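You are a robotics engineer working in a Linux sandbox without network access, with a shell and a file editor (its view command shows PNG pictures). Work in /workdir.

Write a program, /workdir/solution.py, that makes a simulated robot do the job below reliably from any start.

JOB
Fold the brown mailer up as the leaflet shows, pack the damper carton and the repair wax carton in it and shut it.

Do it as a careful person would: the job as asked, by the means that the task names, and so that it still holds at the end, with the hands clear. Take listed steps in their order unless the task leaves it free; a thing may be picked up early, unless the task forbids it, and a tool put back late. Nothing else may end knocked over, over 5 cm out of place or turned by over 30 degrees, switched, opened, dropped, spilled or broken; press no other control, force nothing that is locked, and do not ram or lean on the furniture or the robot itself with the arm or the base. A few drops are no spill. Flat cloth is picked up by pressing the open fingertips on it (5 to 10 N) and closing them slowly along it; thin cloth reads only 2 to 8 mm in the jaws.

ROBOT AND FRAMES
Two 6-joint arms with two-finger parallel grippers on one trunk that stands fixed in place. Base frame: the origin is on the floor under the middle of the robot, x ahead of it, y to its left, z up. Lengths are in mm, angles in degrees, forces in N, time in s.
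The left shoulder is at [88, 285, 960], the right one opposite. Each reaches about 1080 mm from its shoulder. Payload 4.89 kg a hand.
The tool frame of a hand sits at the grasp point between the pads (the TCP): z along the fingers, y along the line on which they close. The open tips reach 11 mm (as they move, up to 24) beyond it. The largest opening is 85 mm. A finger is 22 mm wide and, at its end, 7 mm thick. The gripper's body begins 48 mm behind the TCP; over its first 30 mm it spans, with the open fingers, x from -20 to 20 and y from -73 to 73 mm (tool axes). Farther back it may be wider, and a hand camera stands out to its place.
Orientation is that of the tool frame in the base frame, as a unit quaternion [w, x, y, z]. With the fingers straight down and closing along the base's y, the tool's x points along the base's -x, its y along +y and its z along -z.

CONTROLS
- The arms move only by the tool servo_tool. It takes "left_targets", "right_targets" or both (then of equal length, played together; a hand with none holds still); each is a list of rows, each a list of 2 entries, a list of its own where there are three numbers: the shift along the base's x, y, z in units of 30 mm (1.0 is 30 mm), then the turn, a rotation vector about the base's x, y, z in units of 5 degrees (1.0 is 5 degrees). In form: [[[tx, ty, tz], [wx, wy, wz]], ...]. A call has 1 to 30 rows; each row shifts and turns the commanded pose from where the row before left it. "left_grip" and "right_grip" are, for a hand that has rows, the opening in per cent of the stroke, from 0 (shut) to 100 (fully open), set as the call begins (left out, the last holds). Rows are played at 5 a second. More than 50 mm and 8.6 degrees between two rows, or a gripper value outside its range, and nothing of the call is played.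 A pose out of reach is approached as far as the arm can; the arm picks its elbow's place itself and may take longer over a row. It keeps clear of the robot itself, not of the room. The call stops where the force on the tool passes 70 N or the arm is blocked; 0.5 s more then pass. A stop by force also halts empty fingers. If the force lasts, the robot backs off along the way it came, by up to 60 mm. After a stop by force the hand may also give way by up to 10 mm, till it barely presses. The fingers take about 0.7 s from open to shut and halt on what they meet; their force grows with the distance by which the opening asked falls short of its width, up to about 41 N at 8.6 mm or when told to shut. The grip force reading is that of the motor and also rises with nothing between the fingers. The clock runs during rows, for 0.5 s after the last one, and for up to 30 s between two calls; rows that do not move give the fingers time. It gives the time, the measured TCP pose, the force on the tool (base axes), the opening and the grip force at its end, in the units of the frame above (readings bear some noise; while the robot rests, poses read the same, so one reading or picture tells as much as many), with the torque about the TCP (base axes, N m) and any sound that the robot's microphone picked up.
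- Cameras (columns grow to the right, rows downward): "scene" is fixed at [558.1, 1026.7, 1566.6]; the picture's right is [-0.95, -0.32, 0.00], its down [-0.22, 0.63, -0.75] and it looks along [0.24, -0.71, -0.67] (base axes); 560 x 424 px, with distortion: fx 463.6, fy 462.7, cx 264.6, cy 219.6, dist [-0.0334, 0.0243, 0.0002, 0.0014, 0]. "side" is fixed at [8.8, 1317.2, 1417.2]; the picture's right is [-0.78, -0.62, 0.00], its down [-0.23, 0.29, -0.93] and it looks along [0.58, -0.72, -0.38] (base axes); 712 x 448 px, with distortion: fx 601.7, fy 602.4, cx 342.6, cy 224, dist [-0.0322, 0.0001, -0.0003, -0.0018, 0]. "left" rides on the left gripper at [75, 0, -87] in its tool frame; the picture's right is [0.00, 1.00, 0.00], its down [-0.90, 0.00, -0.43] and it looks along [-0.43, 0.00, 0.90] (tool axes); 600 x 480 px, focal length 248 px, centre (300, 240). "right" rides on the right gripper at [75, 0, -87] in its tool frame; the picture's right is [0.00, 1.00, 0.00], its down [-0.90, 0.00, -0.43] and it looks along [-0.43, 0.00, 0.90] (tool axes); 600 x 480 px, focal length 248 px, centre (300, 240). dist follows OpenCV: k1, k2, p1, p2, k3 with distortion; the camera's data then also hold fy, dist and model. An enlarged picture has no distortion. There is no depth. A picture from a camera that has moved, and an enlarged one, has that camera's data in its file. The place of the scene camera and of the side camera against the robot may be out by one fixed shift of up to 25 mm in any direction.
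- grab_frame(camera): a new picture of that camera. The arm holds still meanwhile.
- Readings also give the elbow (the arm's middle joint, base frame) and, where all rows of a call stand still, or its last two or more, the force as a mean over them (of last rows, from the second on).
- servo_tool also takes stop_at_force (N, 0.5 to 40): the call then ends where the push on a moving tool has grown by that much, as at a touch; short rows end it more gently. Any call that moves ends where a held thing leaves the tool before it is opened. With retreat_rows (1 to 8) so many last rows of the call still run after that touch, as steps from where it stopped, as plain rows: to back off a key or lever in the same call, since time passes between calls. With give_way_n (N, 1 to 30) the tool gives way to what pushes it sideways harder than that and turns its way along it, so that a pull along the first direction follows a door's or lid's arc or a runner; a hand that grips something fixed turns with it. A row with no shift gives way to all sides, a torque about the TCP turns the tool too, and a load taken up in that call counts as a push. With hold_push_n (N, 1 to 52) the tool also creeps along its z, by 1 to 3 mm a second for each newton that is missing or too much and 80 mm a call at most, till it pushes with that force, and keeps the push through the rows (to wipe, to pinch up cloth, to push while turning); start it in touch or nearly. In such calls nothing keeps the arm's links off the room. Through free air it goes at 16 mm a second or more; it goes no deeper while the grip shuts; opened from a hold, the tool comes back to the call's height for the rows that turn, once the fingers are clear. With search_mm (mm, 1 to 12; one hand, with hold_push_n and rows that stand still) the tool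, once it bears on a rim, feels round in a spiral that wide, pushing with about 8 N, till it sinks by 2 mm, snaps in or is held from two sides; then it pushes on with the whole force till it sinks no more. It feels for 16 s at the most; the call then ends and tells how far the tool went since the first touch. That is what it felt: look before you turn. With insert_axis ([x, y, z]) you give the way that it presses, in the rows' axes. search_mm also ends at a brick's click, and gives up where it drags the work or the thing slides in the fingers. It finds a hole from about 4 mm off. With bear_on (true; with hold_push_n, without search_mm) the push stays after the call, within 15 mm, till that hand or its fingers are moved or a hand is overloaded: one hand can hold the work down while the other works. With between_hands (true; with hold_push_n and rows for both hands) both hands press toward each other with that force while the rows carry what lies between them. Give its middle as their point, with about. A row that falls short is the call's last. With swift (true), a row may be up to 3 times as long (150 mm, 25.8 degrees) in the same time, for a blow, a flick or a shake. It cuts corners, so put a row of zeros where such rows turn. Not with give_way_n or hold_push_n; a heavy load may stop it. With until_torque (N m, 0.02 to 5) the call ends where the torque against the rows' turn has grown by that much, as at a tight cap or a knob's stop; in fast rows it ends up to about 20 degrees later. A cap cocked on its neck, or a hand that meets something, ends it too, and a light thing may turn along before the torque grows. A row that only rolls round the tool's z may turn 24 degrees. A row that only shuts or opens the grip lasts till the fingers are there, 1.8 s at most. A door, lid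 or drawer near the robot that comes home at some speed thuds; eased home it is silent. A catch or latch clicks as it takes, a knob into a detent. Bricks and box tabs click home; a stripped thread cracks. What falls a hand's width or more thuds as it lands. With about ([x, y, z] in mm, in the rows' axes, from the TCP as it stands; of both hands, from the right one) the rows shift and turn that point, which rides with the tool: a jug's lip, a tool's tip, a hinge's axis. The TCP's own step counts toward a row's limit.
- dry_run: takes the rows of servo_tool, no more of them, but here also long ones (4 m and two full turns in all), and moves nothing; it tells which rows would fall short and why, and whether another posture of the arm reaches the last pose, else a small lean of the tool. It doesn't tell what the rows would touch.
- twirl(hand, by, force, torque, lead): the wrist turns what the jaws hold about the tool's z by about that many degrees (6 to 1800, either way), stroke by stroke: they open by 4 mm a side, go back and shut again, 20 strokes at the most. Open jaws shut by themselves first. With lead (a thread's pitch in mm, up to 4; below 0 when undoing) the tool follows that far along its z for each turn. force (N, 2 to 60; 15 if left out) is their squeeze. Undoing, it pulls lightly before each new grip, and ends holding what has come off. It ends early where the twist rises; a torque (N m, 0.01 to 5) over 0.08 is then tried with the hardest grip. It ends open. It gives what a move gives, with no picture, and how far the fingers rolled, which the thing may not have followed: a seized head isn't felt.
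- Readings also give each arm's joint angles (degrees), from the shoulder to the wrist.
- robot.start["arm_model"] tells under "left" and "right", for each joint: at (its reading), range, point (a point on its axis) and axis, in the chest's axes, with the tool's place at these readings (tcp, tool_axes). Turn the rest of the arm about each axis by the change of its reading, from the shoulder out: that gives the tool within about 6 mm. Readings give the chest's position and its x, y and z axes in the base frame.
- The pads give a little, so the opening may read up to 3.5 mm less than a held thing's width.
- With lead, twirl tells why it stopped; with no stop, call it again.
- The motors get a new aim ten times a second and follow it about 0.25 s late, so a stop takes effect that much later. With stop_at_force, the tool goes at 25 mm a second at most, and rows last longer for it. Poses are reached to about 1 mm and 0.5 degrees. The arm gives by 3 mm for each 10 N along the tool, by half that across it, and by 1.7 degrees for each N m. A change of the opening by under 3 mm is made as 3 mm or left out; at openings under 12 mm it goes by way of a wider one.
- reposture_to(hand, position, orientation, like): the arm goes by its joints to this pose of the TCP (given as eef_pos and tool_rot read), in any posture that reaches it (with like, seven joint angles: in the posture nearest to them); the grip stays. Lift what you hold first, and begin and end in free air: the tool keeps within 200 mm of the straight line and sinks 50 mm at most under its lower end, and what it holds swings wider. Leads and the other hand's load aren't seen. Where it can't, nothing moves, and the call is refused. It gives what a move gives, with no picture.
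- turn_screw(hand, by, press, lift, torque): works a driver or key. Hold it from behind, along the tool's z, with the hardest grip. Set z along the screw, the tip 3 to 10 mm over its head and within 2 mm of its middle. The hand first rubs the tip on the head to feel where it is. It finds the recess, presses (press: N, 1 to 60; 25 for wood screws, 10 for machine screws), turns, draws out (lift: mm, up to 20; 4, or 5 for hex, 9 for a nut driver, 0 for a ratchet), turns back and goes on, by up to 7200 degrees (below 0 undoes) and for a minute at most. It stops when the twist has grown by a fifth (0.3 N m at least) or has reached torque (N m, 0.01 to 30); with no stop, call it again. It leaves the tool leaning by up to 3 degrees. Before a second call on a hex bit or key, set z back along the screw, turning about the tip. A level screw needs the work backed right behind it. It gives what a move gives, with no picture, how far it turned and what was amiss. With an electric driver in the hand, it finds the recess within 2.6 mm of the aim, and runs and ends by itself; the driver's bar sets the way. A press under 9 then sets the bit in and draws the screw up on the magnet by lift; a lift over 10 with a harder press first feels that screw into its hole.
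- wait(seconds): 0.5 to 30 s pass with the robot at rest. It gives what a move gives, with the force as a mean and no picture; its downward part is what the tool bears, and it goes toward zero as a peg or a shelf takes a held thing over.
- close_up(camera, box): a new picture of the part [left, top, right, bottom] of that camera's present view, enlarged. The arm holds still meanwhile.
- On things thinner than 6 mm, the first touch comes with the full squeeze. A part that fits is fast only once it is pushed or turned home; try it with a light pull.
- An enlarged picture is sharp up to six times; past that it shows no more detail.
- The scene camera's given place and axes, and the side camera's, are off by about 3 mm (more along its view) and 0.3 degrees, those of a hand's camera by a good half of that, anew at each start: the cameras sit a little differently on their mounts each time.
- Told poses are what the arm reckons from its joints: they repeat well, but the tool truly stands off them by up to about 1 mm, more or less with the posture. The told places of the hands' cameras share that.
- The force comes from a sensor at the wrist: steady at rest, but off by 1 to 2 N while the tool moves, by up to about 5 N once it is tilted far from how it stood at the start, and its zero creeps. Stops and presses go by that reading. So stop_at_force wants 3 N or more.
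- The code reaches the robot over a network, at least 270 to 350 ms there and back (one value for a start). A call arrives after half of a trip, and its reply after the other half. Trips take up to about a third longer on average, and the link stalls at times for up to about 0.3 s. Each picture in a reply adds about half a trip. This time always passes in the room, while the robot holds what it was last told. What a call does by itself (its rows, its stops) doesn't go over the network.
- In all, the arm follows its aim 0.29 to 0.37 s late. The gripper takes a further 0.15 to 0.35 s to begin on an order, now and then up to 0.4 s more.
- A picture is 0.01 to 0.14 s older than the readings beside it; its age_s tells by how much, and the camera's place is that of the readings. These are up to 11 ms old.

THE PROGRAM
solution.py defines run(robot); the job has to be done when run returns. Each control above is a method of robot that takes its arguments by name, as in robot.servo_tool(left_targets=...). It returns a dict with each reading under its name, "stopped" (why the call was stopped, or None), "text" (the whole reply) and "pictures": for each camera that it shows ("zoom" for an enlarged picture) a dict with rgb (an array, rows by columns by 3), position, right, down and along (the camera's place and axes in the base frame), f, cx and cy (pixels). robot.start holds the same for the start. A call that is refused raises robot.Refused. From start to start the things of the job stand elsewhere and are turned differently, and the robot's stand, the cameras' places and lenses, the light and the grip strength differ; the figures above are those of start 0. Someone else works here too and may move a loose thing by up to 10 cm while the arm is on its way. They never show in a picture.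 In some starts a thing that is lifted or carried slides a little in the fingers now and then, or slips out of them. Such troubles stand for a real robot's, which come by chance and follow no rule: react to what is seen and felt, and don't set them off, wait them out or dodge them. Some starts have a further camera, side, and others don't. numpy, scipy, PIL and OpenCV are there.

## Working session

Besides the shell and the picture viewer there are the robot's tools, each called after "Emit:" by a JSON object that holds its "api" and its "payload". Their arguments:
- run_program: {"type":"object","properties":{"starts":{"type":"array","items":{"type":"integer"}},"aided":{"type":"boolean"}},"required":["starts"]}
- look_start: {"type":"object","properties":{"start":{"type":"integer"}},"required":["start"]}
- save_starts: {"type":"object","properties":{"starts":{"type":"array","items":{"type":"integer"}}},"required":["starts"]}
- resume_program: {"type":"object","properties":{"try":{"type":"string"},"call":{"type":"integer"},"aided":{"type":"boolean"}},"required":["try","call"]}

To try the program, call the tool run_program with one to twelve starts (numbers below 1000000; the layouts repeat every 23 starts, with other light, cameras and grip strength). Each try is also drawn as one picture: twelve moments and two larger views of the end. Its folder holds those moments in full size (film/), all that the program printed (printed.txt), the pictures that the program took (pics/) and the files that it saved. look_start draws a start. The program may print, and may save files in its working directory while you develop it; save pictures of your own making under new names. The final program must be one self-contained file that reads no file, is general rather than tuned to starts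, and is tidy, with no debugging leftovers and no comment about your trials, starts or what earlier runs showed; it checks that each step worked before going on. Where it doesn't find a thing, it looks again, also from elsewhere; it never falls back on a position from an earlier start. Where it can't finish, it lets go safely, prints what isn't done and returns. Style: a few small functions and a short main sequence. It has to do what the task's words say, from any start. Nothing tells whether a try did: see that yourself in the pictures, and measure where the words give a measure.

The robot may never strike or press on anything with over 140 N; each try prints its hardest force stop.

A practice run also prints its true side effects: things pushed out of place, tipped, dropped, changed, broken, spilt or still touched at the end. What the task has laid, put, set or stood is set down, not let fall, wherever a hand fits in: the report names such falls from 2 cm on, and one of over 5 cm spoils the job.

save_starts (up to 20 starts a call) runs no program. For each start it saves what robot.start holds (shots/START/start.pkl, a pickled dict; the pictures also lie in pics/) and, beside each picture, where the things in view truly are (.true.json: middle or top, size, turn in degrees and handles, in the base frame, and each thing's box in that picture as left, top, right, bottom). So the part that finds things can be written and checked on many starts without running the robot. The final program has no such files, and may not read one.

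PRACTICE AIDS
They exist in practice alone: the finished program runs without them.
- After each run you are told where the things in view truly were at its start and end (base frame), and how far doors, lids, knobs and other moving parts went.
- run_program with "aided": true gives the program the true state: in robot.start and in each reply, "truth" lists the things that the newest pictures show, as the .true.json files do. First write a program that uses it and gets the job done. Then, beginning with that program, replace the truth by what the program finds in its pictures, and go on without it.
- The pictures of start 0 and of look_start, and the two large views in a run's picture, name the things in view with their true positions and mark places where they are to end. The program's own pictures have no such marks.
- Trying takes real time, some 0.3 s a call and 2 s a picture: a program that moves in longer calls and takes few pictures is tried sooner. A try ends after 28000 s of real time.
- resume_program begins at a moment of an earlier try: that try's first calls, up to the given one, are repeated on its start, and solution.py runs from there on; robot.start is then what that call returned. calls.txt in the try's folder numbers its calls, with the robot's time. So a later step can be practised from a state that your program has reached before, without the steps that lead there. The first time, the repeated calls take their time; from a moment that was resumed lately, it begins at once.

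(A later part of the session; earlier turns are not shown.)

```bash
cd /workdir; cat core.py; cat steps.py
```

```text
import re

import numpy as np
import cv2
from scipy.spatial.transform import Rotation as Rot

LEFT, RIGHT = -1, 1
NAME = {LEFT: "left", RIGHT: "right"}
TABLE_Z = 740.0
CARD = 3.0
TIP = 24.0
UP = np.array([0.0, 0.0, 1.0])


def vec(*a):
    return np.array(a, float)


def cosd(a):
    return np.cos(np.radians(a))


def sind(a):
    return np.sin(np.radians(a))


def turn(axis, angle):
    return Rot.from_euler(axis, angle, degrees=True)


def attitude(lean=0, toward=0, cam=-90, side=RIGHT):
    """Fingers down, camera at azimuth cam, then the wrist leant toward an azimuth; mirrored for the left."""
    if side == LEFT:
        toward, cam = 180 - toward, 180 - cam
    down = turn("z", cam) * turn("x", 180)
    return Rot.from_rotvec(vec(-sind(toward), cosd(toward), 0) * lean, degrees=True) * down


def tip_drop(width):
    """How far the fingertips draw back from their shut length at this opening."""
    return 57.2 - np.sqrt(57.5 ** 2 - (width / 2 - 5.7) ** 2)


def touching(point, normal, R):
    """Pose at which the shut fingertips' corner just meets the plane through point."""
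    n = R.inv().apply(normal)
    return point + np.asarray(normal) * (11 * abs(n[0]) + 7.3 * abs(n[1]) - 2.5 * min(abs(n[0]), abs(n[2]))), R


class Snag(Exception):
    """A step went wrong in a way that another try may mend."""


class Arms:
    """Both arms, moved by fingertip poses that are given in a work frame."""

    def __init__(self, robot):
        self.robot, self.last = robot, robot.start
        self.aim = {h: self.measured(h) for h in NAME}
        self.holding, self.clicks = set(), 0
        self.set_frame(0, 0, 0)

    def measured(self, h):
        w, x, y, z = self.last[NAME[h] + "_tool_rot"]
        R = Rot.from_quat([x, y, z, w])
        return np.array(self.last[NAME[h] + "_eef_pos"]) + R.apply(UP * TIP), R

    def set_frame(self, x, y, yaw):
        self.origin, self.axes = vec(x, y, TABLE_Z), turn("z", yaw)

    def local(self, pose):
        return self.axes.inv().apply(pose[0] - self.origin), self.axes.inv() * pose[1]

    def at(self, h):
        return self.local(self.measured(h))[0]

    def width(self, h):
        return self.last[NAME[h] + "_width"]

    def shifted(self, h, *by):
        p, R = self.local(self.aim[h])
        return p + by, R

    def _divide(self, paths, step, angle):
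        """Fill in poses between the waypoints, so that no row is longer than step and angle."""
        out = {h: [self.local(self.aim[h])] for h in paths}
        for k in range(max(map(len, paths.values()))):
            legs = {}
            for h, way in paths.items():
                (p0, R0), (p1, R1) = out[h][-1], way[min(k, len(way) - 1)]
                legs[h] = p0, R0, p1 - p0, (R1 * R0.inv()).as_rotvec(degrees=True)
            n = max(max(np.linalg.norm(d) / step, np.linalg.norm(w) / angle, 1) for _, _, d, w in legs.values())
            for t in np.linspace(0, 1, int(np.ceil(n - 1e-6)) + 1)[1:]:
                for h, (p, R, d, w) in legs.items():
                    out[h].append((p + d * t, Rot.from_rotvec(w * t, degrees=True) * R))
        return {h: way[1:] for h, way in out.items()}

    def _row(self, h, pose):
        p0, R0 = self.aim[h]
        p1, R1 = self.aim[h] = self.origin + self.axes.apply(pose[0]), self.axes * pose[1]
        shift = p1 - R1.apply(UP * TIP) - p0 + R0.apply(UP * TIP)
        return [list(shift / 30), list((R1 * R0.inv()).as_rotvec(degrees=True) / 5)]

    def move(self, paths, grips=None, step=40, angle=8, **options):
        """Play waypoints {hand: pose or [poses]}; grips are openings in mm. Tells whether a touch ended it."""
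        paths = {h: way if isinstance(way, list) else [way] for h, way in paths.items()}
        if "insert_axis" in options:
            options["insert_axis"] = list(self.axes.apply(options["insert_axis"]))
        options.update({NAME[h] + "_grip": min(100.0, w / 0.85) for h, w in (grips or {}).items()})
        while any(paths.values()):
            paths = self._divide(paths, step, angle)
            rows = {NAME[h] + "_targets": [self._row(h, p) for p in way[:30]] for h, way in paths.items()}
            self.last = self.robot.servo_tool(**rows, **options)
            self.clicks += (self.last.get("heard") or "").count("click")
            stop, played = self.last["stopped"] or "", 30
            for h in paths:
                self._resync(h, bool(stop) or "hold_push_n" in options)
            if "left the tool" in stop and self.holding.isdisjoint(paths):
                played = int(re.search(r"row (\d+)", self.last["text"]).group(1)) - 1
            elif stop and ("stop_at_force" not in options or "left the tool" in stop):
                raise Snag(stop)
            elif stop:
                return True
            paths = {h: way[played:] for h, way in paths.items()}
        return False

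    def _resync(self, h, lost):
        """Follow the servo's own aim, which a stop or a force-held push leaves elsewhere."""
        p, R = self.measured(h)
        f = np.array(self.last[NAME[h] + "_force"])
        if lost:
            z, kept = R.apply(UP), (R * self.aim[h][1].inv()).magnitude() < 0.04
            self.aim[h] = p - 0.15 * (f + z * (f @ z)), self.aim[h][1] if kept else R
        elif np.linalg.norm(f) < 2.5 and np.linalg.norm(p - self.aim[h][0]) > 2.5:
            self.aim[h] = p, R

    def stay(self, h, rows, width=None, **options):
        for left in range(rows, 0, -30):
            self.move({h: [self.shifted(h, 0, 0, 0)] * min(left, 30)}, None if width is None else {h: width}, **options)

    def bear_down(self, h, force):
        """Push down with this force, and keep it up while the other hand works."""
        self.stay(h, 6, hold_push_n=force, bear_on=True, insert_axis=-UP)

    def press(self, h, force):
        """Lower the hand till it touches, then bear down."""
        if not self.move({h: self.shifted(h, 0, 0, -16)}, stop_at_force=4):
            raise Snag("nothing is under the hand")
        self.bear_down(h, force)


# Places below are in the mailer's frame: u to the right, v toward the lid, z up from the table.
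HINGE_V = 56.5
EDGE_V = -50.0


def hold(a, h, spot, R, width, force):
    """Pin the blank to the table with the fingertips at this spot."""
    p = touching(vec(*spot, CARD), UP, R)[0] + R.apply(UP) * tip_drop(width)
    a.move({h: [(p + UP * 90, R), (p + UP * 7, R)]}, {h: width})
    a.press(h, force)


def cage_corner(h, gap, z):
    """Fingertips in a corner of the blank's outline; those of the two hands lie diagonally opposite."""
    return vec(h * (149.3 + gap), -h * (68.5 + gap), z), attitude()


def slide_blank(a, path):
    """Set the fingertips down in their corners and slide the blank between them along the path."""
    level = {}
    for h in NAME:
        a.move({h: [cage_corner(h, 8, 7), cage_corner(h, 8, -5)]}, stop_at_force=4)
        level[h] = max(a.at(h)[2], -1) - 1.3

    def pose(h, x, y, yaw):
        p, R = cage_corner(h, 0.7, level[h])
        return a.local((vec(x, y, TABLE_Z) + turn("z", yaw).apply(p), turn("z", yaw) * R))
    a.move({h: [pose(h, *place) for place in path] for h in NAME}, step=9, angle=2.5)
    a.set_frame(*path[-1])
    a.move({h: [cage_corner(h, 4, z) for z in (2, 80)] for h in NAME}, step=25)


def steps(first, last, by=9):
    return np.linspace(first, last, int(abs(last - first) // by) + 2)


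def back_arc(first, last, r):
    def pose(t):
        away = np.interp(t, [40, 80], [-3, 18])
        n = vec(0, sind(t), -cosd(t))
        spot = vec(-50, HINGE_V + r * cosd(t), CARD / 2 + r * sind(t))
        return touching(spot + n * CARD / 2, n, attitude(50, away, away - 90, LEFT))
    return [pose(t) for t in steps(first, last)]


def on_wall(h, end, angle, r, R):
    """Fingertips on the outside of the front (end -1) or back (end 1) wall, r from its hinge."""
    n = vec(0, end * sind(angle), -cosd(angle))
    return touching(vec(h * 32, end * (HINGE_V + r * cosd(angle)), CARD / 2 + r * sind(angle)) + n * CARD / 2, n, R)


def crease(a, h, end, R, force, seconds):
    """Press the folded-over wall down, so that it springs back no further than upright."""
    a.move({h: on_wall(h, end, 136, 55, R)}, step=10)
    a.stay(h, 5 * seconds, hold_push_n=force, insert_axis=vec(0, -end * 0.45, -0.89))
    a.move({h: on_wall(h, end, 125, 54, R)}, step=8)


def finger_under_lid(angle):
    """Poses from above and beside the tuck flap to just under its edge, with the lid at this angle."""
    p, R = back_arc(angle, angle, 188)[0]
    return [(p + [-56, 0, 90], R), (p + [-56, 0, 0], R), (p + [-8, 0, 0], R)]


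def lift_back_wall(a):
    """Rock the blank on the table's edge, so that a finger gets under the lid and bends the back wall up."""
    way = finger_under_lid(5)
    a.move({LEFT: way[:2]}, {LEFT: 0})
    hold(a, RIGHT, (20, -38), attitude(0, 0, 0), 85, force=12)
    p, R = level = a.local(a.aim[RIGHT])
    edge, tip = vec(0, EDGE_V, 0), turn("x", 17)
    a.move({RIGHT: (edge + tip.apply(p - edge), tip * R)}, angle=2.5)
    a.move({LEFT: way[2]}, step=20, stop_at_force=8)
    a.move({RIGHT: level}, angle=2.5)
    a.bear_down(RIGHT, 22)
    a.move({LEFT: back_arc(13, 66, 188) + back_arc(66, 66, 188) * 2 + back_arc(66, 14, 188)}, step=25)
    a.move({LEFT: finger_under_lid(14)[1::-1]})
    a.move({RIGHT: a.shifted(RIGHT, 0, -20, 70)})


def fold_back_wall(a, angle):
    """Swing the back wall over from the angle at which it stands, and crease it."""
    first = max(angle - 20, 5)
    hold(a, RIGHT, (20, -18), attitude(62, -90), 65, force=28)
    a.move({LEFT: finger_under_lid(first)}, {LEFT: 0}, step=25)
    a.move({LEFT: back_arc(first + 8, 100, 188) + back_arc(100, 134, 108)}, step=25)
    crease(a, LEFT, 1, attitude(25, 30, -60, LEFT), 24, 12)
    a.move({LEFT: back_arc(125, 60, 70)}, step=12)
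    a.move({LEFT: a.shifted(LEFT, -140, 30, 50)})
    a.move({RIGHT: a.shifted(RIGHT, 0, -30, 60)})


def front_arc(first, last):
    return [on_wall(RIGHT, -1, t, 48, attitude(55, -90)) for t in steps(first, last)]


def fold_front_wall(a):
    """Lift the front wall where it overhangs the table and swing it over."""
    R = front_arc(40, 40)[0][1]
    pin = attitude(20, -30, -90, LEFT)
    a.move({LEFT: [(vec(-220, -10, 150), pin), (vec(-90, 0, 110), pin)], RIGHT: (vec(60, -150, 70), R)}, {LEFT: 0, RIGHT: 0})
    hold(a, LEFT, (-62, 16), pin, 0, force=32)
    a.move({RIGHT: [(vec(32, -150, 20), R), (vec(32, -140, -26), R), (vec(32, -104, -26), R)]}, step=25)
    a.move({RIGHT: front_arc(40, 134)}, step=10)
    crease(a, RIGHT, -1, attitude(35, -80), 16, 5)
    a.move({RIGHT: front_arc(125, 55) + [(vec(32, -130, 100), R)]}, step=12)
    a.move({LEFT: a.shifted(LEFT, -20, -20, 110), RIGHT: (vec(200, -60, 130), attitude())})


def pinch_front_wall(a, h):
    """Take the front wall between the pads, which stands it upright and squares the mailer to the hand."""
    R = turn("x", 2) * attitude(25, 0, 0, h)
    spot = vec(h * 32, -HINGE_V - 1, 28)
    a.move({h: [(spot + [h * 70, -25, 110], R), (spot + [h * 15, -12, 50], R)]}, {h: 55})
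    if a.move({h: (spot + [0, -12, 0], R)}, stop_at_force=8):
        raise Snag("a finger has met the mailer")
    a.move({h: [(spot + [0, -5, 0], R)] * 3}, {h: 20})
    a.move({h: [(spot, R)] * 4}, {h: 0})
    if not 1.5 < a.width(h) < 5:
        raise Snag("the front wall is not between the pads")
    a.holding.add(h)


def let_go(a, h):
    a.holding.discard(h)
    a.stay(h, 3, 40)
    a.move({h: [a.shifted(h, h * 22, -5, 50), a.shifted(h, h * 110, -10, 110)]})


def carry(a, h, place):
    """Slide the mailer, held by this hand, to another place on the table."""
    pose = a.local(a.aim[h])
    a.set_frame(*place)
    a.move({h: pose}, step=12, angle=3)


def ear_arc(h, end, first, last):
    """Fingertip poses round the hinge of an ear; end is -1 at the front wall and 1 at the back wall."""
    def pose(t):
        wall = 80 + 9 * cosd(t) if end > 0 else 88
        rise, inward = vec(0, end * cosd(wall), sind(wall)), vec(0, -end * sind(wall), cosd(wall))
        along, n = vec(h * cosd(t), 0, 0) + inward * sind(t), vec(h * sind(t), 0, 0) - inward * cosd(t)
        if end < 0:
            R = attitude(np.interp(t, [20, 110], [20, 10]), np.interp(t, [20, 110], [-70, 0]), -90, h)
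        else:
            R = attitude(np.interp(t, [70, 130], [55, 25]), np.interp(t, [0, 70, 130], [5, -25, -60]), -90, h)
        return touching(vec(h * 90, end * HINGE_V, CARD / 2) + rise * 20 + along * 38 + n * CARD / 2, n, R)
    return [pose(t) for t in steps(first, last)]


def fold_ear(a, h, end):
    p, R = ear_arc(h, end, 0, 0)[0]
    p = p + [0, end * 38, 0]
    way = [(vec(h * 215, -20, 110), R), (p + [h * 85, 0, 70], R), (p + [h * 30, 0, 20], R)] if end > 0 else [(p + UP * 75, R)]
    a.move({h: way + [(p, R)]}, {h: 0})
    a.move({h: ear_arc(h, end, 0, 164) + ear_arc(h, end, 164, 65)}, step=10)
    a.move({h: a.shifted(h, h * 25, -10, 70)})


def right_back_wall(a, h):
    """Push the back wall upright again, while the other hand holds the front wall."""
    R = attitude(50, 25, -65, h)
    way = [(vec(h * 215, -20, 110), R), (vec(h * 215, 115, 90), R), (vec(h * 130, 115, 48), R),
           touching(vec(h * 75, 95, 48), vec(0, 1, 0), R)]
    a.move({h: way}, {h: 0})
    a.move({h: touching(vec(h * 75, 56, 48), vec(0, 1, 0), R)}, step=6)
    a.move({h: way[::-1]}, step=25)


def tilted(h, pitch, roll):
    """Fingers closing along u; the wrist leans toward the robot by pitch and outward by roll."""
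    return turn("y", h * roll) * turn("x", pitch) * attitude()


def side_arc(h, first, last):
    """Fingertips under the front edge of the outer wall as it swings up."""
    def pose(t):
        n = vec(h * sind(t), 0, -cosd(t))
        spot = vec(h * (93 + 52 * cosd(t)), np.interp(t, [36, 55], [-46, -36]), CARD / 2 + 52 * sind(t))
        return touching(spot + n * (CARD / 2 + 5), n, tilted(h, 55, np.interp(t, [20, 80], [0, 25])))
    return [pose(t) for t in steps(first, last)]


def lift_side(a, h):
    """The holding hand tips the mailer, so that a finger gets under the side wall and bends it up."""
    p, R = level = a.local(a.aim[-h])
    pivot, tip = vec(-h * 94, 0, 0), turn("y", -h * 14)
    under = tilted(h, 55, 0)
    a.move({h: [(vec(h * 170, -105, 100), under), (vec(h * 150, -85, 12), under)]}, {h: 0})
    a.move({-h: (pivot + tip.apply(p - pivot), tip * R)}, angle=2)
    a.move({h: (vec(h * 150, -46, 12), under)}, step=15, stop_at_force=5)
    a.move({-h: level}, angle=1.5, stop_at_force=10)
    a.move({h: side_arc(h, 36, 85) + side_arc(h, 85, 85) * 8 + side_arc(h, 85, 30)}, step=12)
    a.move({h: [(vec(h * 160, -90, 20), under), (vec(h * 170, -105, 100), under)]})


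def roll_side(a, h):
    """Stand the side wall up; then the inner finger rolls the inner wall over, and the outer one comes down behind."""
    def pose(u, z, roll):
        R = tilted(h, 12, roll)
        return vec(h * u, -5, z) + turn("y", h * roll).apply([h * 13, 0, 0]) + R.apply(UP) * tip_drop(26), R
    R = side_arc(h, 30, 30)[0][1]
    a.move({h: [(vec(h * 170, -105, 100), R), (vec(h * 160, -90, 16), R)]}, {h: 0})
    top = [touching(vec(h * 96, v, 106), vec(h, 0, 0), tilted(h, pitch, 30)) for v, pitch in ((-30, 45), (-5, 12))]
    a.move({h: side_arc(h, 30, 90) + top}, step=12)
    inner_pad = [(86, 105, 30), (80, 94, 30), (78, 80, 30), (73.5, 66, 30), (71, 55, 20), (69.8, 38, 8), (69.5, 24, 0)]
    a.move({h: top[-1:] + [pose(*p) for p in inner_pad]}, {h: 26}, step=8)


def astride(h, angle, z, fork):
    """The jaws over a side wall that stands at this angle, the outer pad behind it, z from its hinge."""
    swing, R = turn("y", h * (90 - angle)), tilted(h, 12, 0)
    tips = vec(h * (np.interp(fork, [10, 26, 44], [1.8, 2.5, 6]) - fork / 2), -5, z) + R.apply(UP) * tip_drop(fork)
    return vec(h * 93, 0, 0) + swing.apply(tips), swing * R


def retake_side(a, h, angle):
    """Take a side wall that has sprung back curled between the open jaws, and stand it up again."""
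    a.move({h: [astride(h, angle, z, 44) for z in (160, 90)]}, {h: 44})
    a.move({h: [astride(h, t, 52, 44) for t in steps(angle, 90)] + [astride(h, 90, 42, 44)]}, step=8)
    a.move({h: [astride(h, 90, 38, 26)] * 4}, {h: 26}, step=4)


def tuck_side(a, h):
    """Pinch the inner wall up to the outer one, low down, then press its tabs into their slots."""
    a.move({h: astride(h, 90, 11, 26)}, step=5)
    for width in (18, 13, 0, 24, 0, 24, 0):
        a.move({h: [astride(h, 90, 11, max(width, 10))] * 8}, {h: width}, step=4)
        if width == 0 and a.width(h) < 12:
            break
    else:
        raise Snag("the inner wall doesn't come up to the outer one")
    a.stay(h, 3, 30)
    a.move({h: a.shifted(h, 0, 0, 73)})
    R = attitude(10, -90)
    a.move({h: [(vec(h * 88, 0, 80), R)] * 5}, {h: 0})
    a.move({h: [(vec(h * 88, 0, 62), R)] * 2}, step=3)
    a.move({h: [a.shifted(h, 0, 0, 20), a.shifted(h, h * 40, -30, 80)]})


def carton_grip(width, z, lean=0, v=0, back=0):
    """The jaws across a carton that lies along u; the wrist leans toward u, and toward v by back."""
    R = turn("x", -back) * attitude(lean, 0, 0)
    return vec(0, v, z) + R.apply(UP) * tip_drop(width), R


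def push_back(a, u):
    """Slide the carton that lies in the middle of the mailer up to its back wall."""
    first, last = attitude(8, 90), attitude(6, -90)
    a.move({RIGHT: [(vec(u, -39, z), first) for z in (150, 50)]}, {RIGHT: 0})
    if not a.move({RIGHT: (vec(u, -39, 11), first)}, stop_at_force=4):
        a.move({RIGHT: [(vec(u, -25, 11), attitude()), (vec(u, 1, 11), last)]}, stop_at_force=4)
    a.move({RIGHT: [(vec(u, -22, 24), attitude()), (vec(u, -25, 130), last)]}, step=25)


def steady(a, h):
    """Hold the mailer down by the outer edge of a side wall, clear of the lid."""
    R = attitude(20, 0, 0, h)
    p = vec(h * 96, -8, 66) + R.apply(UP) * tip_drop(70)
    a.move({h: [(p + [h * 70, 0, 70], R), (p + UP * 30, R), (p + UP * 7, R)]}, {h: 70})
    a.press(h, 18)


def withdraw(a, h):
    a.move({h: [a.shifted(h, 0, 0, 20), a.shifted(h, h * 110, -20, 70)]})


LID_HINGE = vec(0, HINGE_V, 64.5)
LID = 108.5


def on_lid(swing, pose):
    """A pose given for the upright lid, from its hinge, when the lid has swung forward by this angle."""
    return LID_HINGE + turn("x", swing).apply(pose[0]), turn("x", swing) * pose[1]


def flap_pose(swing, t, r=28):
    return on_lid(swing, (UP * LID + turn("x", t).apply([-20, 0, r]), turn("x", t) * attitude(0, 0, 0, LEFT)))


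def fold_flap(a, swing):
    """Pinch the tuck flap from above and twist it over."""
    a.move({LEFT: [(vec(-150, 40, 250), attitude(10, 0, 0, LEFT)), flap_pose(swing, 0, 85), flap_pose(swing, 0)]}, {LEFT: 75})
    a.move({LEFT: [flap_pose(swing, 0)] * 3}, {LEFT: 0})
    twist = [flap_pose(np.interp(t, [50, 125], [swing, -42]), t) for t in steps(0, 125)]
    a.move({LEFT: twist + twist[-1:] * 40 + [flap_pose(-25, 98), flap_pose(-12, 72)]}, angle=5)
    a.move({LEFT: [flap_pose(-12, 72)] * 2}, {LEFT: 30})
    a.move({LEFT: [flap_pose(-12, 72, 90), (vec(-60, -30, 260), attitude(20, -90, 0, LEFT))]})


def twist_wing(a, h, swing):
    """Pinch the wing and twist it forward, which breaks its crease in while the lid stays where it is."""
    def pose(t, out=0):
        spin = turn("z", -h * t)
        return on_lid(swing, (vec(h * 82, 0, 52 + out) + spin.apply([h * (26 + out), 0, 0]), spin * attitude(45, 0, 0, h)))
    a.move({h: [pose(0, 80), pose(0, 40), pose(0)]}, {h: 45})
    a.move({h: [pose(0)] * 3}, {h: 0})
    a.move({h: [pose(t) for t in steps(0, 85)] + [pose(85)] * 8 + [pose(45)]}, angle=6)
    a.move({h: [pose(45)] * 2}, {h: 30})
    a.move({h: [pose(45, 45), pose(0, 70)]})


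def wing_pose(h, swing, u, v, fork):
    """The leading corner of the front finger's pad at u, v before the lid; the other finger is behind it."""
    R = attitude(45, 0, 0, h)
    return on_lid(swing, (vec(h * (u + 7.8), v + fork / 2, 44) + R.apply(UP) * tip_drop(fork), R))


def fold_wing(a, h, swing):
    """Sweep the wing on with one finger, then squeeze it against the lid."""
    twist_wing(a, h, swing)
    arc = [(112, 35), (112, 10), (110, -10), (100, -25), (86, -33), (70, -34), (56, -30)]
    way = [wing_pose(h, swing, u, v, 50) for u, v in arc]
    clear = wing_pose(h, swing, 190, 35, 50)
    a.move({h: [(clear[0] + UP * 50, clear[1]), clear, way[0]]}, {h: 50})
    a.move({h: way[1:]}, step=8)
    a.move({h: [wing_pose(h, swing, 48, -22, 26)] * 2}, {h: 26}, step=4)
    a.move({h: [wing_pose(h, swing, 46, -14, 17)] * 20}, {h: 17}, step=4)
    a.move({h: [wing_pose(h, swing, 60, -38, 50), wing_pose(h, swing, 150, -38, 50)]}, {h: 50}, step=10)


def fork_pose(swing, below, lean, fork, gap=0):
    """The rear fingertip on the lid's outside, so far below the flap's crease; the wrist leans back from the lid."""
    R = turn("x", -lean) * attitude(0, 0, 0, LEFT)
    rear = vec(-12, CARD / 2 + gap, LID - below)
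    return on_lid(swing, (rear + turn("x", -lean).apply([0, -fork / 2, 0]) + R.apply(UP) * tip_drop(fork), R))


def shut_lid(a, swing):
    """Take the lid and its flap in the open jaws, swing them down till the flap is in, and press the lid home."""
    a.move({LEFT: [fork_pose(swing, -70, 5, 44, 8), fork_pose(swing, -25, 5, 44, 8)]}, {LEFT: 44})
    a.move({LEFT: fork_pose(swing, 22, 5, 44, 6)}, step=5)
    a.move({LEFT: [fork_pose(swing + 5, 26, 12, 34)] * 2}, {LEFT: 34}, step=4)
    a.move({LEFT: [fork_pose(t, 32, np.interp(t, [0, 25], [15, 30]), 34) for t in steps(swing + 8, 55, 6)]}, step=9)
    a.move({LEFT: [fork_pose(t, 32, 31, 34) for t in (60, 65, 70)]}, step=5)
    a.move({LEFT: [fork_pose(74, 24, 50, 34), fork_pose(78, 18, 70, 34)]}, step=5)
    a.move({LEFT: [fork_pose(84, 18, 76, 34)]}, step=5)
    a.move({LEFT: [fork_pose(93, 18, 84, 34)]}, step=4, stop_at_force=12)
    a.move({LEFT: [a.shifted(LEFT, 0, 0, 60), a.shifted(LEFT, -100, 0, 130)]})
```

```bash
cd /workdir; cat flow.py; cat dev.py t.py
```

```text
# Viewpoints are attitudes of a hand: lean, the way it leans, the way its camera stands out.
VIEWPOINTS = [(38, -25, -90), (24, -50, -90), (32, 0, 0), (32, 0, 180)]
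WIDE, NEAR = [0, 0, 600, 450], [100, 0, 500, 300]


class Unfinished(Exception):
    """The job can't be taken further."""


class Worker(Arms):
    """The arms with their cameras, and what these have shown so far."""

    def __init__(self, robot):
        super().__init__(robot)
        self.cast = {h: colour_cast(robot.start["pictures"][NAME[h]]) for h in NAME}
        self.mount = {h: np.zeros(6) for h in NAME}
        self.mailer = self.edge = self.room = self.place = None

    def view(self, h, box=WIDE):
        return View(self.robot.close_up(camera=NAME[h], box=box)["pictures"]["zoom"], h, self.cast[h], self.mount[h])

    def views(self, hands, thing, viewpoint, box=WIDE, distance=450):
        """Pictures of the table round this thing, each from the hand's own side."""
        self.set_frame(thing["x"], thing["y"], -90)
        poses = {h: attitude(*viewpoint, h) for h in hands}
        self.move({h: (R.apply([-75, 0, 111 - distance]), R) for h, R in poses.items()})
        return [self.view(h, box) for h in hands]


def where(state):
    return vec(state["x"], state["y"], state["yaw"])


def survey(a):
    """Find the flat blank, learn from it how the cameras sit on the hands, and map the table round it."""
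    mounts = {(h, k): 0.8 if k < 3 else 0.07 for h in NAME for k in range(6)}
    for y in (150, 150, -100, 400):
        guess = {"x": 730, "y": y}
        guess = search(a.views(NAME, guess, VIEWPOINTS[0]), mailer_solids, "card", guess, range(-270, 90, 5))
        if 600 < guess["x"] < 880 and -150 < guess["y"] < 450:
            views = [view for k in (2, 1, 3, 0) for view in a.views(NAME, guess, VIEWPOINTS[k])]
            a.mailer, share = fit(views, mailer_solids, "card", guess, {**PLACE, **mounts})
            if share > 0.8:
                for h, k in mounts:
                    a.mount[h][k] = a.mailer.pop((h, k))
                return map_table(a, views)
    raise Unfinished("the flat mailer isn't found")


def map_table(a, views):
    """Find the table's front edge, and how far each spot of the table is from any other thing."""
    plans = np.array([view.plan("table") for view in views])
    blank = cv2.dilate(footprint(mailer_solids(a.mailer)), np.ones((3, 3))) > 0
    begins = ((np.roll(plans, -1, 2) > 0.5) & (np.roll(plans, 1, 2) < -0.5) & ~blank).sum((0, 1)).argmax()
    a.edge = table_edge(views, GRID[0, begins, 0], a.mailer["y"])
    if not 450 < a.edge < a.mailer["x"]:
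        raise Unfinished("the table's edge isn't found")
    free = ((plans > 0.5).sum(0) > (plans < -0.5).sum(0) / 2) | blank | (GRID[..., 0] < a.edge + 40)
    a.room = cv2.distanceTransform(cv2.medianBlur(np.uint8(free), 5), cv2.DIST_L2, 5) * CELL


def crowding(a, place, zone=None):
    """How close other things come to the mailer at this place, and to a zone (u, u, v, v) that a hand needs."""
    solids = mailer_solids({**a.mailer, **dict(zip(PLACE, place))})
    if zone:
        solids.append(slab(placing((*place[:2], 0), place[2]), [(u, v) for u in zone[:2] for v in zone[2:]], 0))
    return (footprint(solids) * np.maximum(30 - a.room, 0) ** 2).sum() / 50


def choose_place(a, depth, y, zone, farthest=280):
    """A clear working place, square to the table's edge, this far from it and near y."""
    places = [vec(a.edge + depth, k, -90) for k in np.arange(140, max(farthest, 140) + 1, 5)]
    a.place = min(places, key=lambda place: crowding(a, place, zone) + abs(place[1] - y))


def plan_path(a):
    """Places through which the blank slides to its working place, as clear of other things as can be."""
    start = where(a.mailer)
    paths = [[*np.linspace(start, start + (dx, dy, 0), 3)[:2], *np.linspace(start + (dx, dy, 0), a.place, 10)]
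             for dx in (0, -20, -40) for dy in (0, 30, -30, 60, -60, 90)]
    return min(paths, key=lambda path: sum(crowding(a, p) for p in path) + np.abs(path[2] - start).sum() / 5)


def locate(views, state, worked):
    """Fit the mailer's place, and the angles of the back wall, the lid and the creases just worked."""
    creases = [c for c in ("back", "lid", "back") if c in state] + list(worked)
    for crease in creases:
        state = {**state, crease: scan(views, state, crease)}
    fitted, share = fit(views, mailer_solids, "card", state, {**PLACE, **{name: 5 for name in PANELS if name in state}})
    return {**state, **{k: fitted[k] for k in (*PLACE, *creases)}}, share


def look(a, worked=()):
    """Find the mailer again; worked gives the angles that were just aimed at. Gives the views."""
    guess = {**a.mailer, **dict(worked)}
    for viewpoint in VIEWPOINTS[:3]:
        views = a.views([h for h in NAME if h not in a.holding], guess, viewpoint, NEAR)
        found = [locate(views, guess, worked)]
        if found[0][1] < 0.8:
            for state in (guess, a.mailer):
                moved = search(views, mailer_solids, "card", state, state["yaw"] + np.arange(-48, 49, 4))
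                found += [locate(views, moved, worked), locate(views, state, worked)]
        state, share = max(found, key=lambda f: f[1])
        if share > 0.7:
            a.mailer = state
            a.set_frame(*where(state))
            return views
    raise Unfinished("the mailer isn't seen in a shape that is known")


def back_off(a):
    """Set down and let go of what is held, and draw both hands up."""
    held, a.holding = a.holding, set()
    for h in NAME:
        if a.width(h) > 1 and a.last[NAME[h] + "_grasp_force"] > 4:
            if h in held and a.width(h) > 25:
                a.move({h: a.shifted(h, 0, 0, 10 - a.at(h)[2])}, stop_at_force=4)
            a.stay(h, 3, a.width(h) + 10)
    for h in NAME:
        a.move({h: a.shifted(h, 0, 0, max(200 - a.at(h)[2], 5))}, step=20, stop_at_force=30)


def ensure(a, what, done, act, *args, worked=()):
    """Do a step and look at what came of it, till it is as it should be."""
    for _ in range(4):
        if done():
            return
        try:
            act(a, *args)
        except Snag as snag:
            print(f"A snag, trying to {what}: {snag}")
            back_off(a)
        look(a, worked)
    if not done():
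        raise Unfinished(f"could not {what}")


def bent(a, *least):
    """A test that the creases named stand at the angles given with them, or more."""
    return lambda: all(a.mailer.get(crease, 0) >= angle for crease, angle in least)


def shift_blank(a):
    path = plan_path(a)
    a.set_frame(*where(a.mailer))
    a.move({h: [cage_corner(h, 8, z) for z in (140, 22)] for h in NAME}, {h: 0 for h in NAME})
    seen, share = fit([a.view(h) for h in NAME], mailer_solids, "card", a.mailer, PLACE)
    if share < 0.3 or np.abs(where(seen) - where(a.mailer)).max() > 6:
        raise Snag("the blank no longer lies where it did")
    slide_blank(a, path)
    a.mailer.update(zip(PLACE, a.place))


def in_place(a, *leeway):
    return lambda: all(np.abs(where(a.mailer) - a.place) < leeway)


def start_back_wall(a):
    ensure(a, "slide the blank to the table's edge", in_place(a, 6, 15, 4), shift_blank)
    lift_back_wall(a)


def raise_back_wall(a):
    ensure(a, "bend the back wall up", bent(a, ("back", 17)), start_back_wall, worked={"back": 30, "lid": 0})
    fold_back_wall(a, a.mailer["back"] + a.mailer["lid"])


def raise_front_wall(a):
    ensure(a, "slide the blank to the table's edge", in_place(a, 22, 60, 14), shift_blank)
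    fold_front_wall(a)


def take_hold(a, h):
    """Pinch the front wall, and bring the mailer to its working place."""
    pinch_front_wall(a, h)
    carry(a, h, a.place)
    a.mailer.update(zip(PLACE, a.place), front=88)


def fold_ears(a, h):
    take_hold(a, -h)
    fold_ear(a, h, 1)
    fold_ear(a, h, -1)
    let_go(a, -h)


def raise_side(a, h):
    take_hold(a, -h)
    if h == LEFT:
        right_back_wall(a, h)
    lift_side(a, h)
    let_go(a, -h)


def lock_side(a, h):
    ensure(a, f"bend the {NAME[h]} wall up", bent(a, (("outer", h), 28)), raise_side, h, worked={("outer", h): 40})
    take_hold(a, -h)
    if a.mailer.get(("top", h), 0) + a.mailer.get(("inner", h), 0) > 50:
        retake_side(a, h, min(a.mailer["outer", h], 90))
    else:
        roll_side(a, h)
    tuck_side(a, h)
    let_go(a, -h)


def fold_up(a):
    choose_place(a, -EDGE_V, 200, (-215, -80, 230, 290))
    ensure(a, "fold the back wall", bent(a, ("back", 86)), raise_back_wall,
           worked={"back": 96, "lid": -12, "flap": 0, **{("back ear", h): -42 for h in NAME}})
    ensure(a, "fold the front wall", bent(a, ("front", 72)), raise_front_wall,
           worked={"front": 86, **{("front ear", h): -18 for h in NAME}})
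    choose_place(a, 85, 180, (140, 235, 60, 130))
    for h in (RIGHT, LEFT):
        ears = [("back ear", h), ("front ear", h)]
        ensure(a, f"fold the {NAME[h]} ears", bent(a, *[(ear, 55) for ear in ears]), fold_ears, h, worked=dict.fromkeys(ears, 83))
    for h in (LEFT, RIGHT):
        a.clicks, shut = 0, bent(a, (("outer", h), 83), (("inner", h), 70))
        ensure(a, f"lock the {NAME[h]} wall", lambda: a.clicks >= 2 and shut(), lock_side, h,
               worked={("outer", h): 90, ("top", h): 81, ("inner", h): 98})


def find_carton(a, name, spot):
    """Look for a carton at this spot, then all over the table, and measure it from above."""
    spots = [(a.edge + dx, y) for dx in (130, 280) for y in (-330, -170, -10, 150)]
    for x, y in [spot] + sorted(spots, key=lambda s: np.hypot(*np.subtract(s, spot))):
        carton = {"x": x, "y": y}
        for _ in range(2):
            aim, carton = carton, spot_carton(a.views([RIGHT], carton, (14, -45, -90), distance=380), name, x, y, 300)
            if not carton or carton["x"] < a.edge:
                break
            if np.hypot(carton["x"] - aim["x"], carton["y"] - aim["y"]) < 80:
                return carton
    raise Unfinished(f"the {name} isn't found")


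def packed(a, name):
    """Look into the mailer. If the carton lies in it, gives its corners in the mailer's frame."""
    carton = spot_carton(look(a), name, *where(a.mailer)[:2], 60)
    if carton and carton["foot"] < 35:
        corners = a.axes.inv().apply(carton_solids(carton)[0] - a.origin)
        return corners if np.all(np.abs(corners[:, :2]) < (95, 65)) else None


def approach(a, carton):
    """How the hand is turned and leant for a carton: within the arm's reach, and away from the mailer if it can be."""
    shoulder = np.subtract(a.robot.start["arm_model"]["right"]["point"][0][:2], where(carton)[:2])

    def cost(way):
        yaw, lean = way
        wrist = vec(cosd(yaw), sind(yaw)) * 266 * sind(lean)
        return max(np.linalg.norm(shoulder - wrist) - 875, 0) + lean + 12 * sind(yaw) + 4 * cosd(yaw)
    return min([(carton["yaw"] + flip, lean) for flip in (0, 180) for lean in range(16, 41, 4)], key=cost)


def pick(a, carton):
    """Take a carton lightly by its long sides and lift it; gives how far its low end will hang under the fingertips."""
    _, width, height = carton["size"]
    carton["yaw"], lean = approach(a, carton)
    a.set_frame(*where(carton))
    a.move({RIGHT: [carton_grip(width, z, lean) for z in (240, 58)]}, {RIGHT: width + 24})
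    seen, share = fit([a.view(RIGHT)], carton_solids, "other", carton, {**PLACE, "foot": 8})
    if share < 0.5 or np.abs(where(seen) - where(carton)).max() > 10:
        raise Snag("the carton no longer lies where it did")
    a.set_frame(*where(seen))
    foot = max(seen["foot"] + 2, 0)
    top, low = foot + height, foot + 3 + 11 * sind(lean)
    a.move({RIGHT: [carton_grip(width, z, lean) for z in (top + 8, low)]}, stop_at_force=5)
    if a.at(RIGHT)[2] > top - 6:
        raise Snag("a finger has met the carton")
    a.stay(RIGHT, 4, width - 3)
    if a.width(RIGHT) < width - 2:
        raise Snag("the carton is not between the pads")
    a.holding.add(RIGHT)
    hang = low - foot + 55 * sind(lean)
    a.move({RIGHT: carton_grip(width, 40 + hang, lean)}, step=15)
    return hang


def move_box(a):
    take_hold(a, LEFT)
    let_go(a, LEFT)


def within_reach(a):
    ensure(a, "bring the mailer within reach", in_place(a, 12, 15, 7), move_box)


def put_in(a, carton, v, back):
    """Lower a carton into the mailer till its low end is at the floor, and let it settle."""
    width = carton["size"][1]
    hang = pick(a, carton)
    a.set_frame(*where(a.mailer))
    p, R = carton_grip(width, 24, 0, v, back)
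    a.move({RIGHT: (vec(235, v - 10, 40 + hang), R)}, step=30)
    look(a)
    within_reach(a)
    if a.width(RIGHT) < width - 2 or not a.holding:
        raise Snag("the carton is no longer held")
    a.move({RIGHT: [(vec(u, v - 10, 76 + hang), R) for u in (170, 0)] + [(p + [0, -2, 48], R)]}, step=25)
    a.move({RIGHT: (p, R)}, stop_at_force=6)
    if a.at(RIGHT)[2] > 50:
        raise Snag("the carton doesn't go in")
    a.holding.clear()
    a.stay(RIGHT, 3, width + 5)
    a.move({RIGHT: [(p + UP * 40, R), (p + [0, -15, 110], R)]}, step=20)


def pack(a, name, v, back, front):
    """Put a carton in at v, and slide it back if need be till no part of it lies before front."""
    spot = a.edge + 180, -170
    for _ in range(9):
        within_reach(a)
        corners = packed(a, name)
        if corners is not None and corners[:, 1].min() > front:
            return
        try:
            if corners is None:
                put_in(a, find_carton(a, name, spot), v, back)
            else:
                steady(a, LEFT)
                push_back(a, corners[:, 0].mean())
                withdraw(a, LEFT)
        except Snag as snag:
            print(f"A snag, trying to pack the {name}: {snag}")
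            spot = a.measured(RIGHT)[0][:2]
            back_off(a)
    raise Unfinished(f"could not pack the {name}")


def steadied(a, h, act, *args):
    """Work on the lid while this hand holds the mailer down."""
    ensure(a, "bring the mailer back", in_place(a, 30, 30, 15), move_box)
    steady(a, h)
    act(a, *args, a.mailer["back"] + a.mailer["lid"] - 90)
    withdraw(a, h)


def fill_up(a):
    choose_place(a, 85, 180, (96, 200, -57, 130), farthest=815 - a.edge)
    pack(a, "damper carton", 1, -3, 1)
    pack(a, "repair wax carton", -16.5, 0, -49)


def shut(a):
    for h in (RIGHT, LEFT):
        ensure(a, f"fold the {NAME[h]} wing", bent(a, (("wing", h), 78)), steadied, -h, fold_wing, h, worked={("wing", h): 90})
    ensure(a, "fold the tuck flap", bent(a, ("flap", 58)), steadied, RIGHT, fold_flap, worked={"flap": 72})
    ensure(a, "shut the lid", bent(a, ("lid", 79)), steadied, RIGHT, shut_lid, worked={"lid": 91, "flap": 88})


def run(robot):
    a = Worker(robot)
    try:
        survey(a)
        fold_up(a)
        fill_up(a)
        shut(a)
    except (Unfinished, Snag, robot.Refused) as why:
        print(f"The mailer is not folded, packed and shut: {why}")
        back_off(a)

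# ---- development only
import pickle, sys
class Spy:
    def __init__(s,robot):
        s.r=robot; s.start=robot.start; s.Refused=robot.Refused; s.T={}; s.log=[]; s.n=0; s.tag=''; s.a=None; s.out=open('trace.txt','w'); s.prev={}; s.cur=[]; s.note(robot.start)
    def note(s,r):
        s.cur=[]
        for t in r.get('truth') or []: s.T[t['name'].replace('brown mailer ','')]=t; s.cur.append(t['name'].replace('brown mailer ',''))
        if 'left_eef_pos' in r: s.rd=r; s.log.append((s.n,s.tag,{k:v for k,v in r.items() if k.startswith(('left_','right_','time'))},dict(s.T)))
    def __getattr__(s,n):
        def f(**k):
            fr=sys._getframe(1)
            while 'self' in fr.f_locals and fr.f_back: fr=fr.f_back
            s.tag=fr.f_code.co_name
            r=getattr(s.r,n)(**k); s.n+=1; s.note(r); msg=''
            if n in('servo_tool','reposture_to'):
                x=[l for l in r['text'].split('\n') if not l.startswith(('time','left_','right_','chest','left joints','right joints')) and l.strip()]
                msg=' | '.join(x)
                msg=re.sub(r'stops so far: [^|]*\|? ?','',msg)
                if 'as much as was asked' in msg or ('hold_push_n' in k and not r['stopped'] and 'sound' not in msg and 'short' not in msg): msg=''
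                if r.get('heard') and 'heard' not in msg: msg='heard: '+r['heard']+' '+msg
            s.line(n,k,msg)
            return r
        return f
    def line(s,n,k,msg):
        a=s.a; f=lambda v:','.join('%.0f'%x for x in v).replace('-0','0'); t='%d %s'%(s.n,s.tag[:12])
        if a is not None and n in('servo_tool','reposture_to','wait'):
            keep=a.last; a.last=s.rd
            for h in NAME:
                F=a.axes.inv().apply(a.last[NAME[h]+'_force'])
                if NAME[h]+'_targets' in k or np.linalg.norm(F)>2.5: t+=' %s(%s)'%(NAME[h][0].upper(),f(a.at(h)))+('w%.0f'%a.width(h) if a.width(h)>1 else '')+('F'+f(F) if np.linalg.norm(F)>1.8 else '')
            a.last=keep
        m=s.T.get('brown mailer'); now={abbr(n):round(x['now']) for n,x in s.T.items() if 'now' in x}
        if m and a is not None: now['M']=f(a.axes.inv().apply(np.array(m['centre'])-a.origin))+'y%.0ft%.0f'%((m['yaw']-a.axes.as_euler('zyx',degrees=True)[0]+180)%360-180,m.get('tilt',0))
        for c in('damper carton','repair wax carton'):
            if c in s.T and a is not None and s.T[c]['centre']!=s.prev.get(c): s.prev[c]=s.T[c]['centre']; t+=' %s:%s y%.0f t%s'%(c[:3],f(a.axes.inv().apply(np.array(s.T[c]['centre'])-a.origin)),s.T[c]['yaw']-a.axes.as_euler('zyx',degrees=True)[0],s.T[c].get('tilt',0))
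        t+=' '+' '.join('%s=%s'%kv for kv in now.items() if s.prev.get(kv[0],0)!=kv[1]); s.prev.update(now)
        s.out.write(t+(' !'+msg[:150] if msg else '')+'\n'); s.out.flush()
    def save(s): pickle.dump(s.log,open('log.pkl','wb')); pickle.dump((REC,LOOKS),open('looks.pkl','wb'))
def true_pose(T):
    c=np.array(T['brown mailer']['centre']); y=T['brown mailer']['yaw']
    a,b=T.get('left outer wall'),T.get('right outer wall')
    if a and b:
        d=np.array(b['pivot'])-a['pivot']; yy=np.degrees(np.arctan2(d[1],d[0])); cc=(np.array(b['pivot'])+a['pivot'])/2
        if abs(yy-y)<.8 and np.linalg.norm((cc-c)[:2])<1.5: y=yy; c=(c+2*cc)/3
    return c[0],c[1],y
FAR={(752,47),(759,68),(787,192),(732,288),(729,207),(769,134),(780,240),(750,272),(776,98)}
def true_edge(T):
    c=T['brown mailer']['centre']; return 625 if any(abs(c[0]-x)+abs(c[1]-y)<4 for x,y in FAR) else 575
def abbr(n): return ''.join(w[0] for w in n.split())
_run=run; _init=Worker.__init__
def init(self,robot):
    robot.a=None
    if 'left' not in robot.start.get('pictures',{}) or 'right' not in robot.start['pictures']:
        robot.start=dict(robot.start); robot.start['pictures']={n:robot.grab_frame(camera=n)['pictures'][n] for n in('left','right')}
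    robot.start.setdefault('arm_model',{'right':{'point':[[60,-420,960]]}})
    _init(self,robot); robot.a=self
def resume(a,r,edge,place,**angles):
    a.edge=edge; a.place=vec(*place); a.room=np.full(GRID.shape[:2],99.); a.views(NAME,dict(x=place[0],y=place[1]),VIEWPOINTS[0])
    a.mailer={k:v for k,v in true_state(r).items() if k in PLACE or k in('back','lid') or abs(v)>3}; a.mailer.update({k:angles[v] for k,v in SHORT.items() if v in angles}); look(a)
Worker.__init__=init
def run(robot):
    r=Spy(robot)
    try: main(Worker(r),r) if 'main' in globals() else _run(r)
    finally: r.save()
KEYS={'front wall':'front','back wall':'back','lid':'lid','tuck flap':'flap'}
for _h,_n in NAME.items():
    KEYS.update({_n+' front ear':('front ear',_h),_n+' back ear':('back ear',_h),_n+' lid wing':('wing',_h),_n+' outer wall':('outer',_h),_n+' wall top':('top',_h),_n+' inner wall':('inner',_h)})
SHORT={v:abbr(k) for k,v in KEYS.items()}
def true_state(r):
    st=dict(zip(PLACE,true_pose(r.T))); st.update({KEYS[k]:v['now'] for k,v in r.T.items() if k in KEYS}); return st
REC=[]
_view=Worker.view
def view(self,h,box=WIDE):
    r=self.robot; p=r.close_up(camera=NAME[h],box=box)['pictures']['zoom']; v=View(p,h,self.cast[h],self.mount[h])
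    q={k:x for k,x in p.items() if k!='rgb'}; q['png']=cv2.imencode('.png',p['rgb'])[1]
    v.rec=len(REC); REC.append(dict(pic=q,hand=h,cast=self.cast[h],n=r.n,T=dict(r.T),cur=list(r.cur),mount=self.mount[h],mailer=dict(self.mailer or {}))); return v
Worker.view=view
LOOKS=[]
_locate=locate
def locate(views,state,worked):
    out=_locate(views,state,worked); LOOKS.append(dict(views=[v.rec for v in views],state=dict(state),worked=list(worked),out=(dict(out[0]),out[1]))); return out
def report(a,tag,fix=False):
    r=a.robot
    if 'brown mailer' not in r.T: say(r,r.n,tag,np.round(where(a.mailer),1),{SHORT[k]:round(v) for k,v in a.mailer.items() if k in SHORT}); return
    t=true_state(r); m=a.mailer; e=where(m)-where(t); e[:2]=turn('z',-t['yaw']).apply([e[0],e[1],0])[:2]
    say(r,r.n,tag,'err %.1f,%.1f,%.1f'%tuple(e),'q%.2f'%(LOOKS[-1]['out'][1] if LOOKS else 0),' '.join('%s%.0f'%(SHORT[k],t[k])+('(%+.0f)'%(m.get(k,0)-t[k]) if abs(m.get(k,0)-t[k])>3 else '') for k in SHORT if k in t and (abs(t[k])>3 or abs(m.get(k,0))>3)))
    if fix: m.update({k:v for k,v in t.items() if k in m or k in PLACE}); a.set_frame(*where(t))
def true_carton(r,name):
    t=r.T[name]; c=t['centre']; yaw=t['yaw']
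    if vec(cosd(yaw),sind(yaw))@(vec(60,-420)-c[:2])<0: yaw+=180
    return c[0],c[1],yaw,t['size'],c[2]+t['size'][2]/2-TABLE_Z
def angles(r): return {abbr(k):round(v['now']) for k,v in r.T.items() if 'now' in v and abs(v['now'])>2}
def say(r,*x): r.out.write('# '+' '.join(map(str,x))+'\n'); r.out.flush()
_look=look
def look(a,worked=()):
    try: return _look(a,worked)
    finally: report(a,'look')
_map=map_table
def map_table(a,views):
    _map(a,views); report(a,'survey edge %.1f'%a.edge)
_choose=choose_place
def choose_place(a,*x,**k): _choose(a,*x,**k); say(a.robot,'place',np.round(a.place),'%.0f'%crowding(a,a.place,x[-1]))
_find=find_carton
def find_carton(a,name,spot):
    c=_find(a,name,spot); r=a.robot; t=r.T.get(name)
    say(r,r.n,name[:6],np.round(where(c)),'err %.1f,%.1f,%.1f y%.1f t%s'%(c['x']-t['centre'][0],c['y']-t['centre'][1],c['foot']+c['size'][2]/2+740-t['centre'][2],(c['yaw']-t['yaw']+90)%180-90,t['tilt']) if t else ''); return c
_packed=packed
def packed(a,name):
    c=_packed(a,name); say(a.robot,'packed',name[:6],None if c is None else (np.round(c.min(0)),np.round(c.max(0)))); return c
def main(a,r):
    resume(a,r,579.3,(664,210,-90),fw=88,bw=87,l=-11,lfe=82,lbe=82,rfe=82,rbe=84,low=37,lwt=2,liw=98)
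    for h in (LEFT, RIGHT):
        a.clicks, shut = 0, bent(a, (("outer", h), 83), (("inner", h), 70))
        ensure(a, f"lock the {NAME[h]} wall", lambda: a.clicks >= 2 and shut(), lock_side, h,
               worked={("outer", h): 90, ("top", h): 81, ("inner", h): 98})
```

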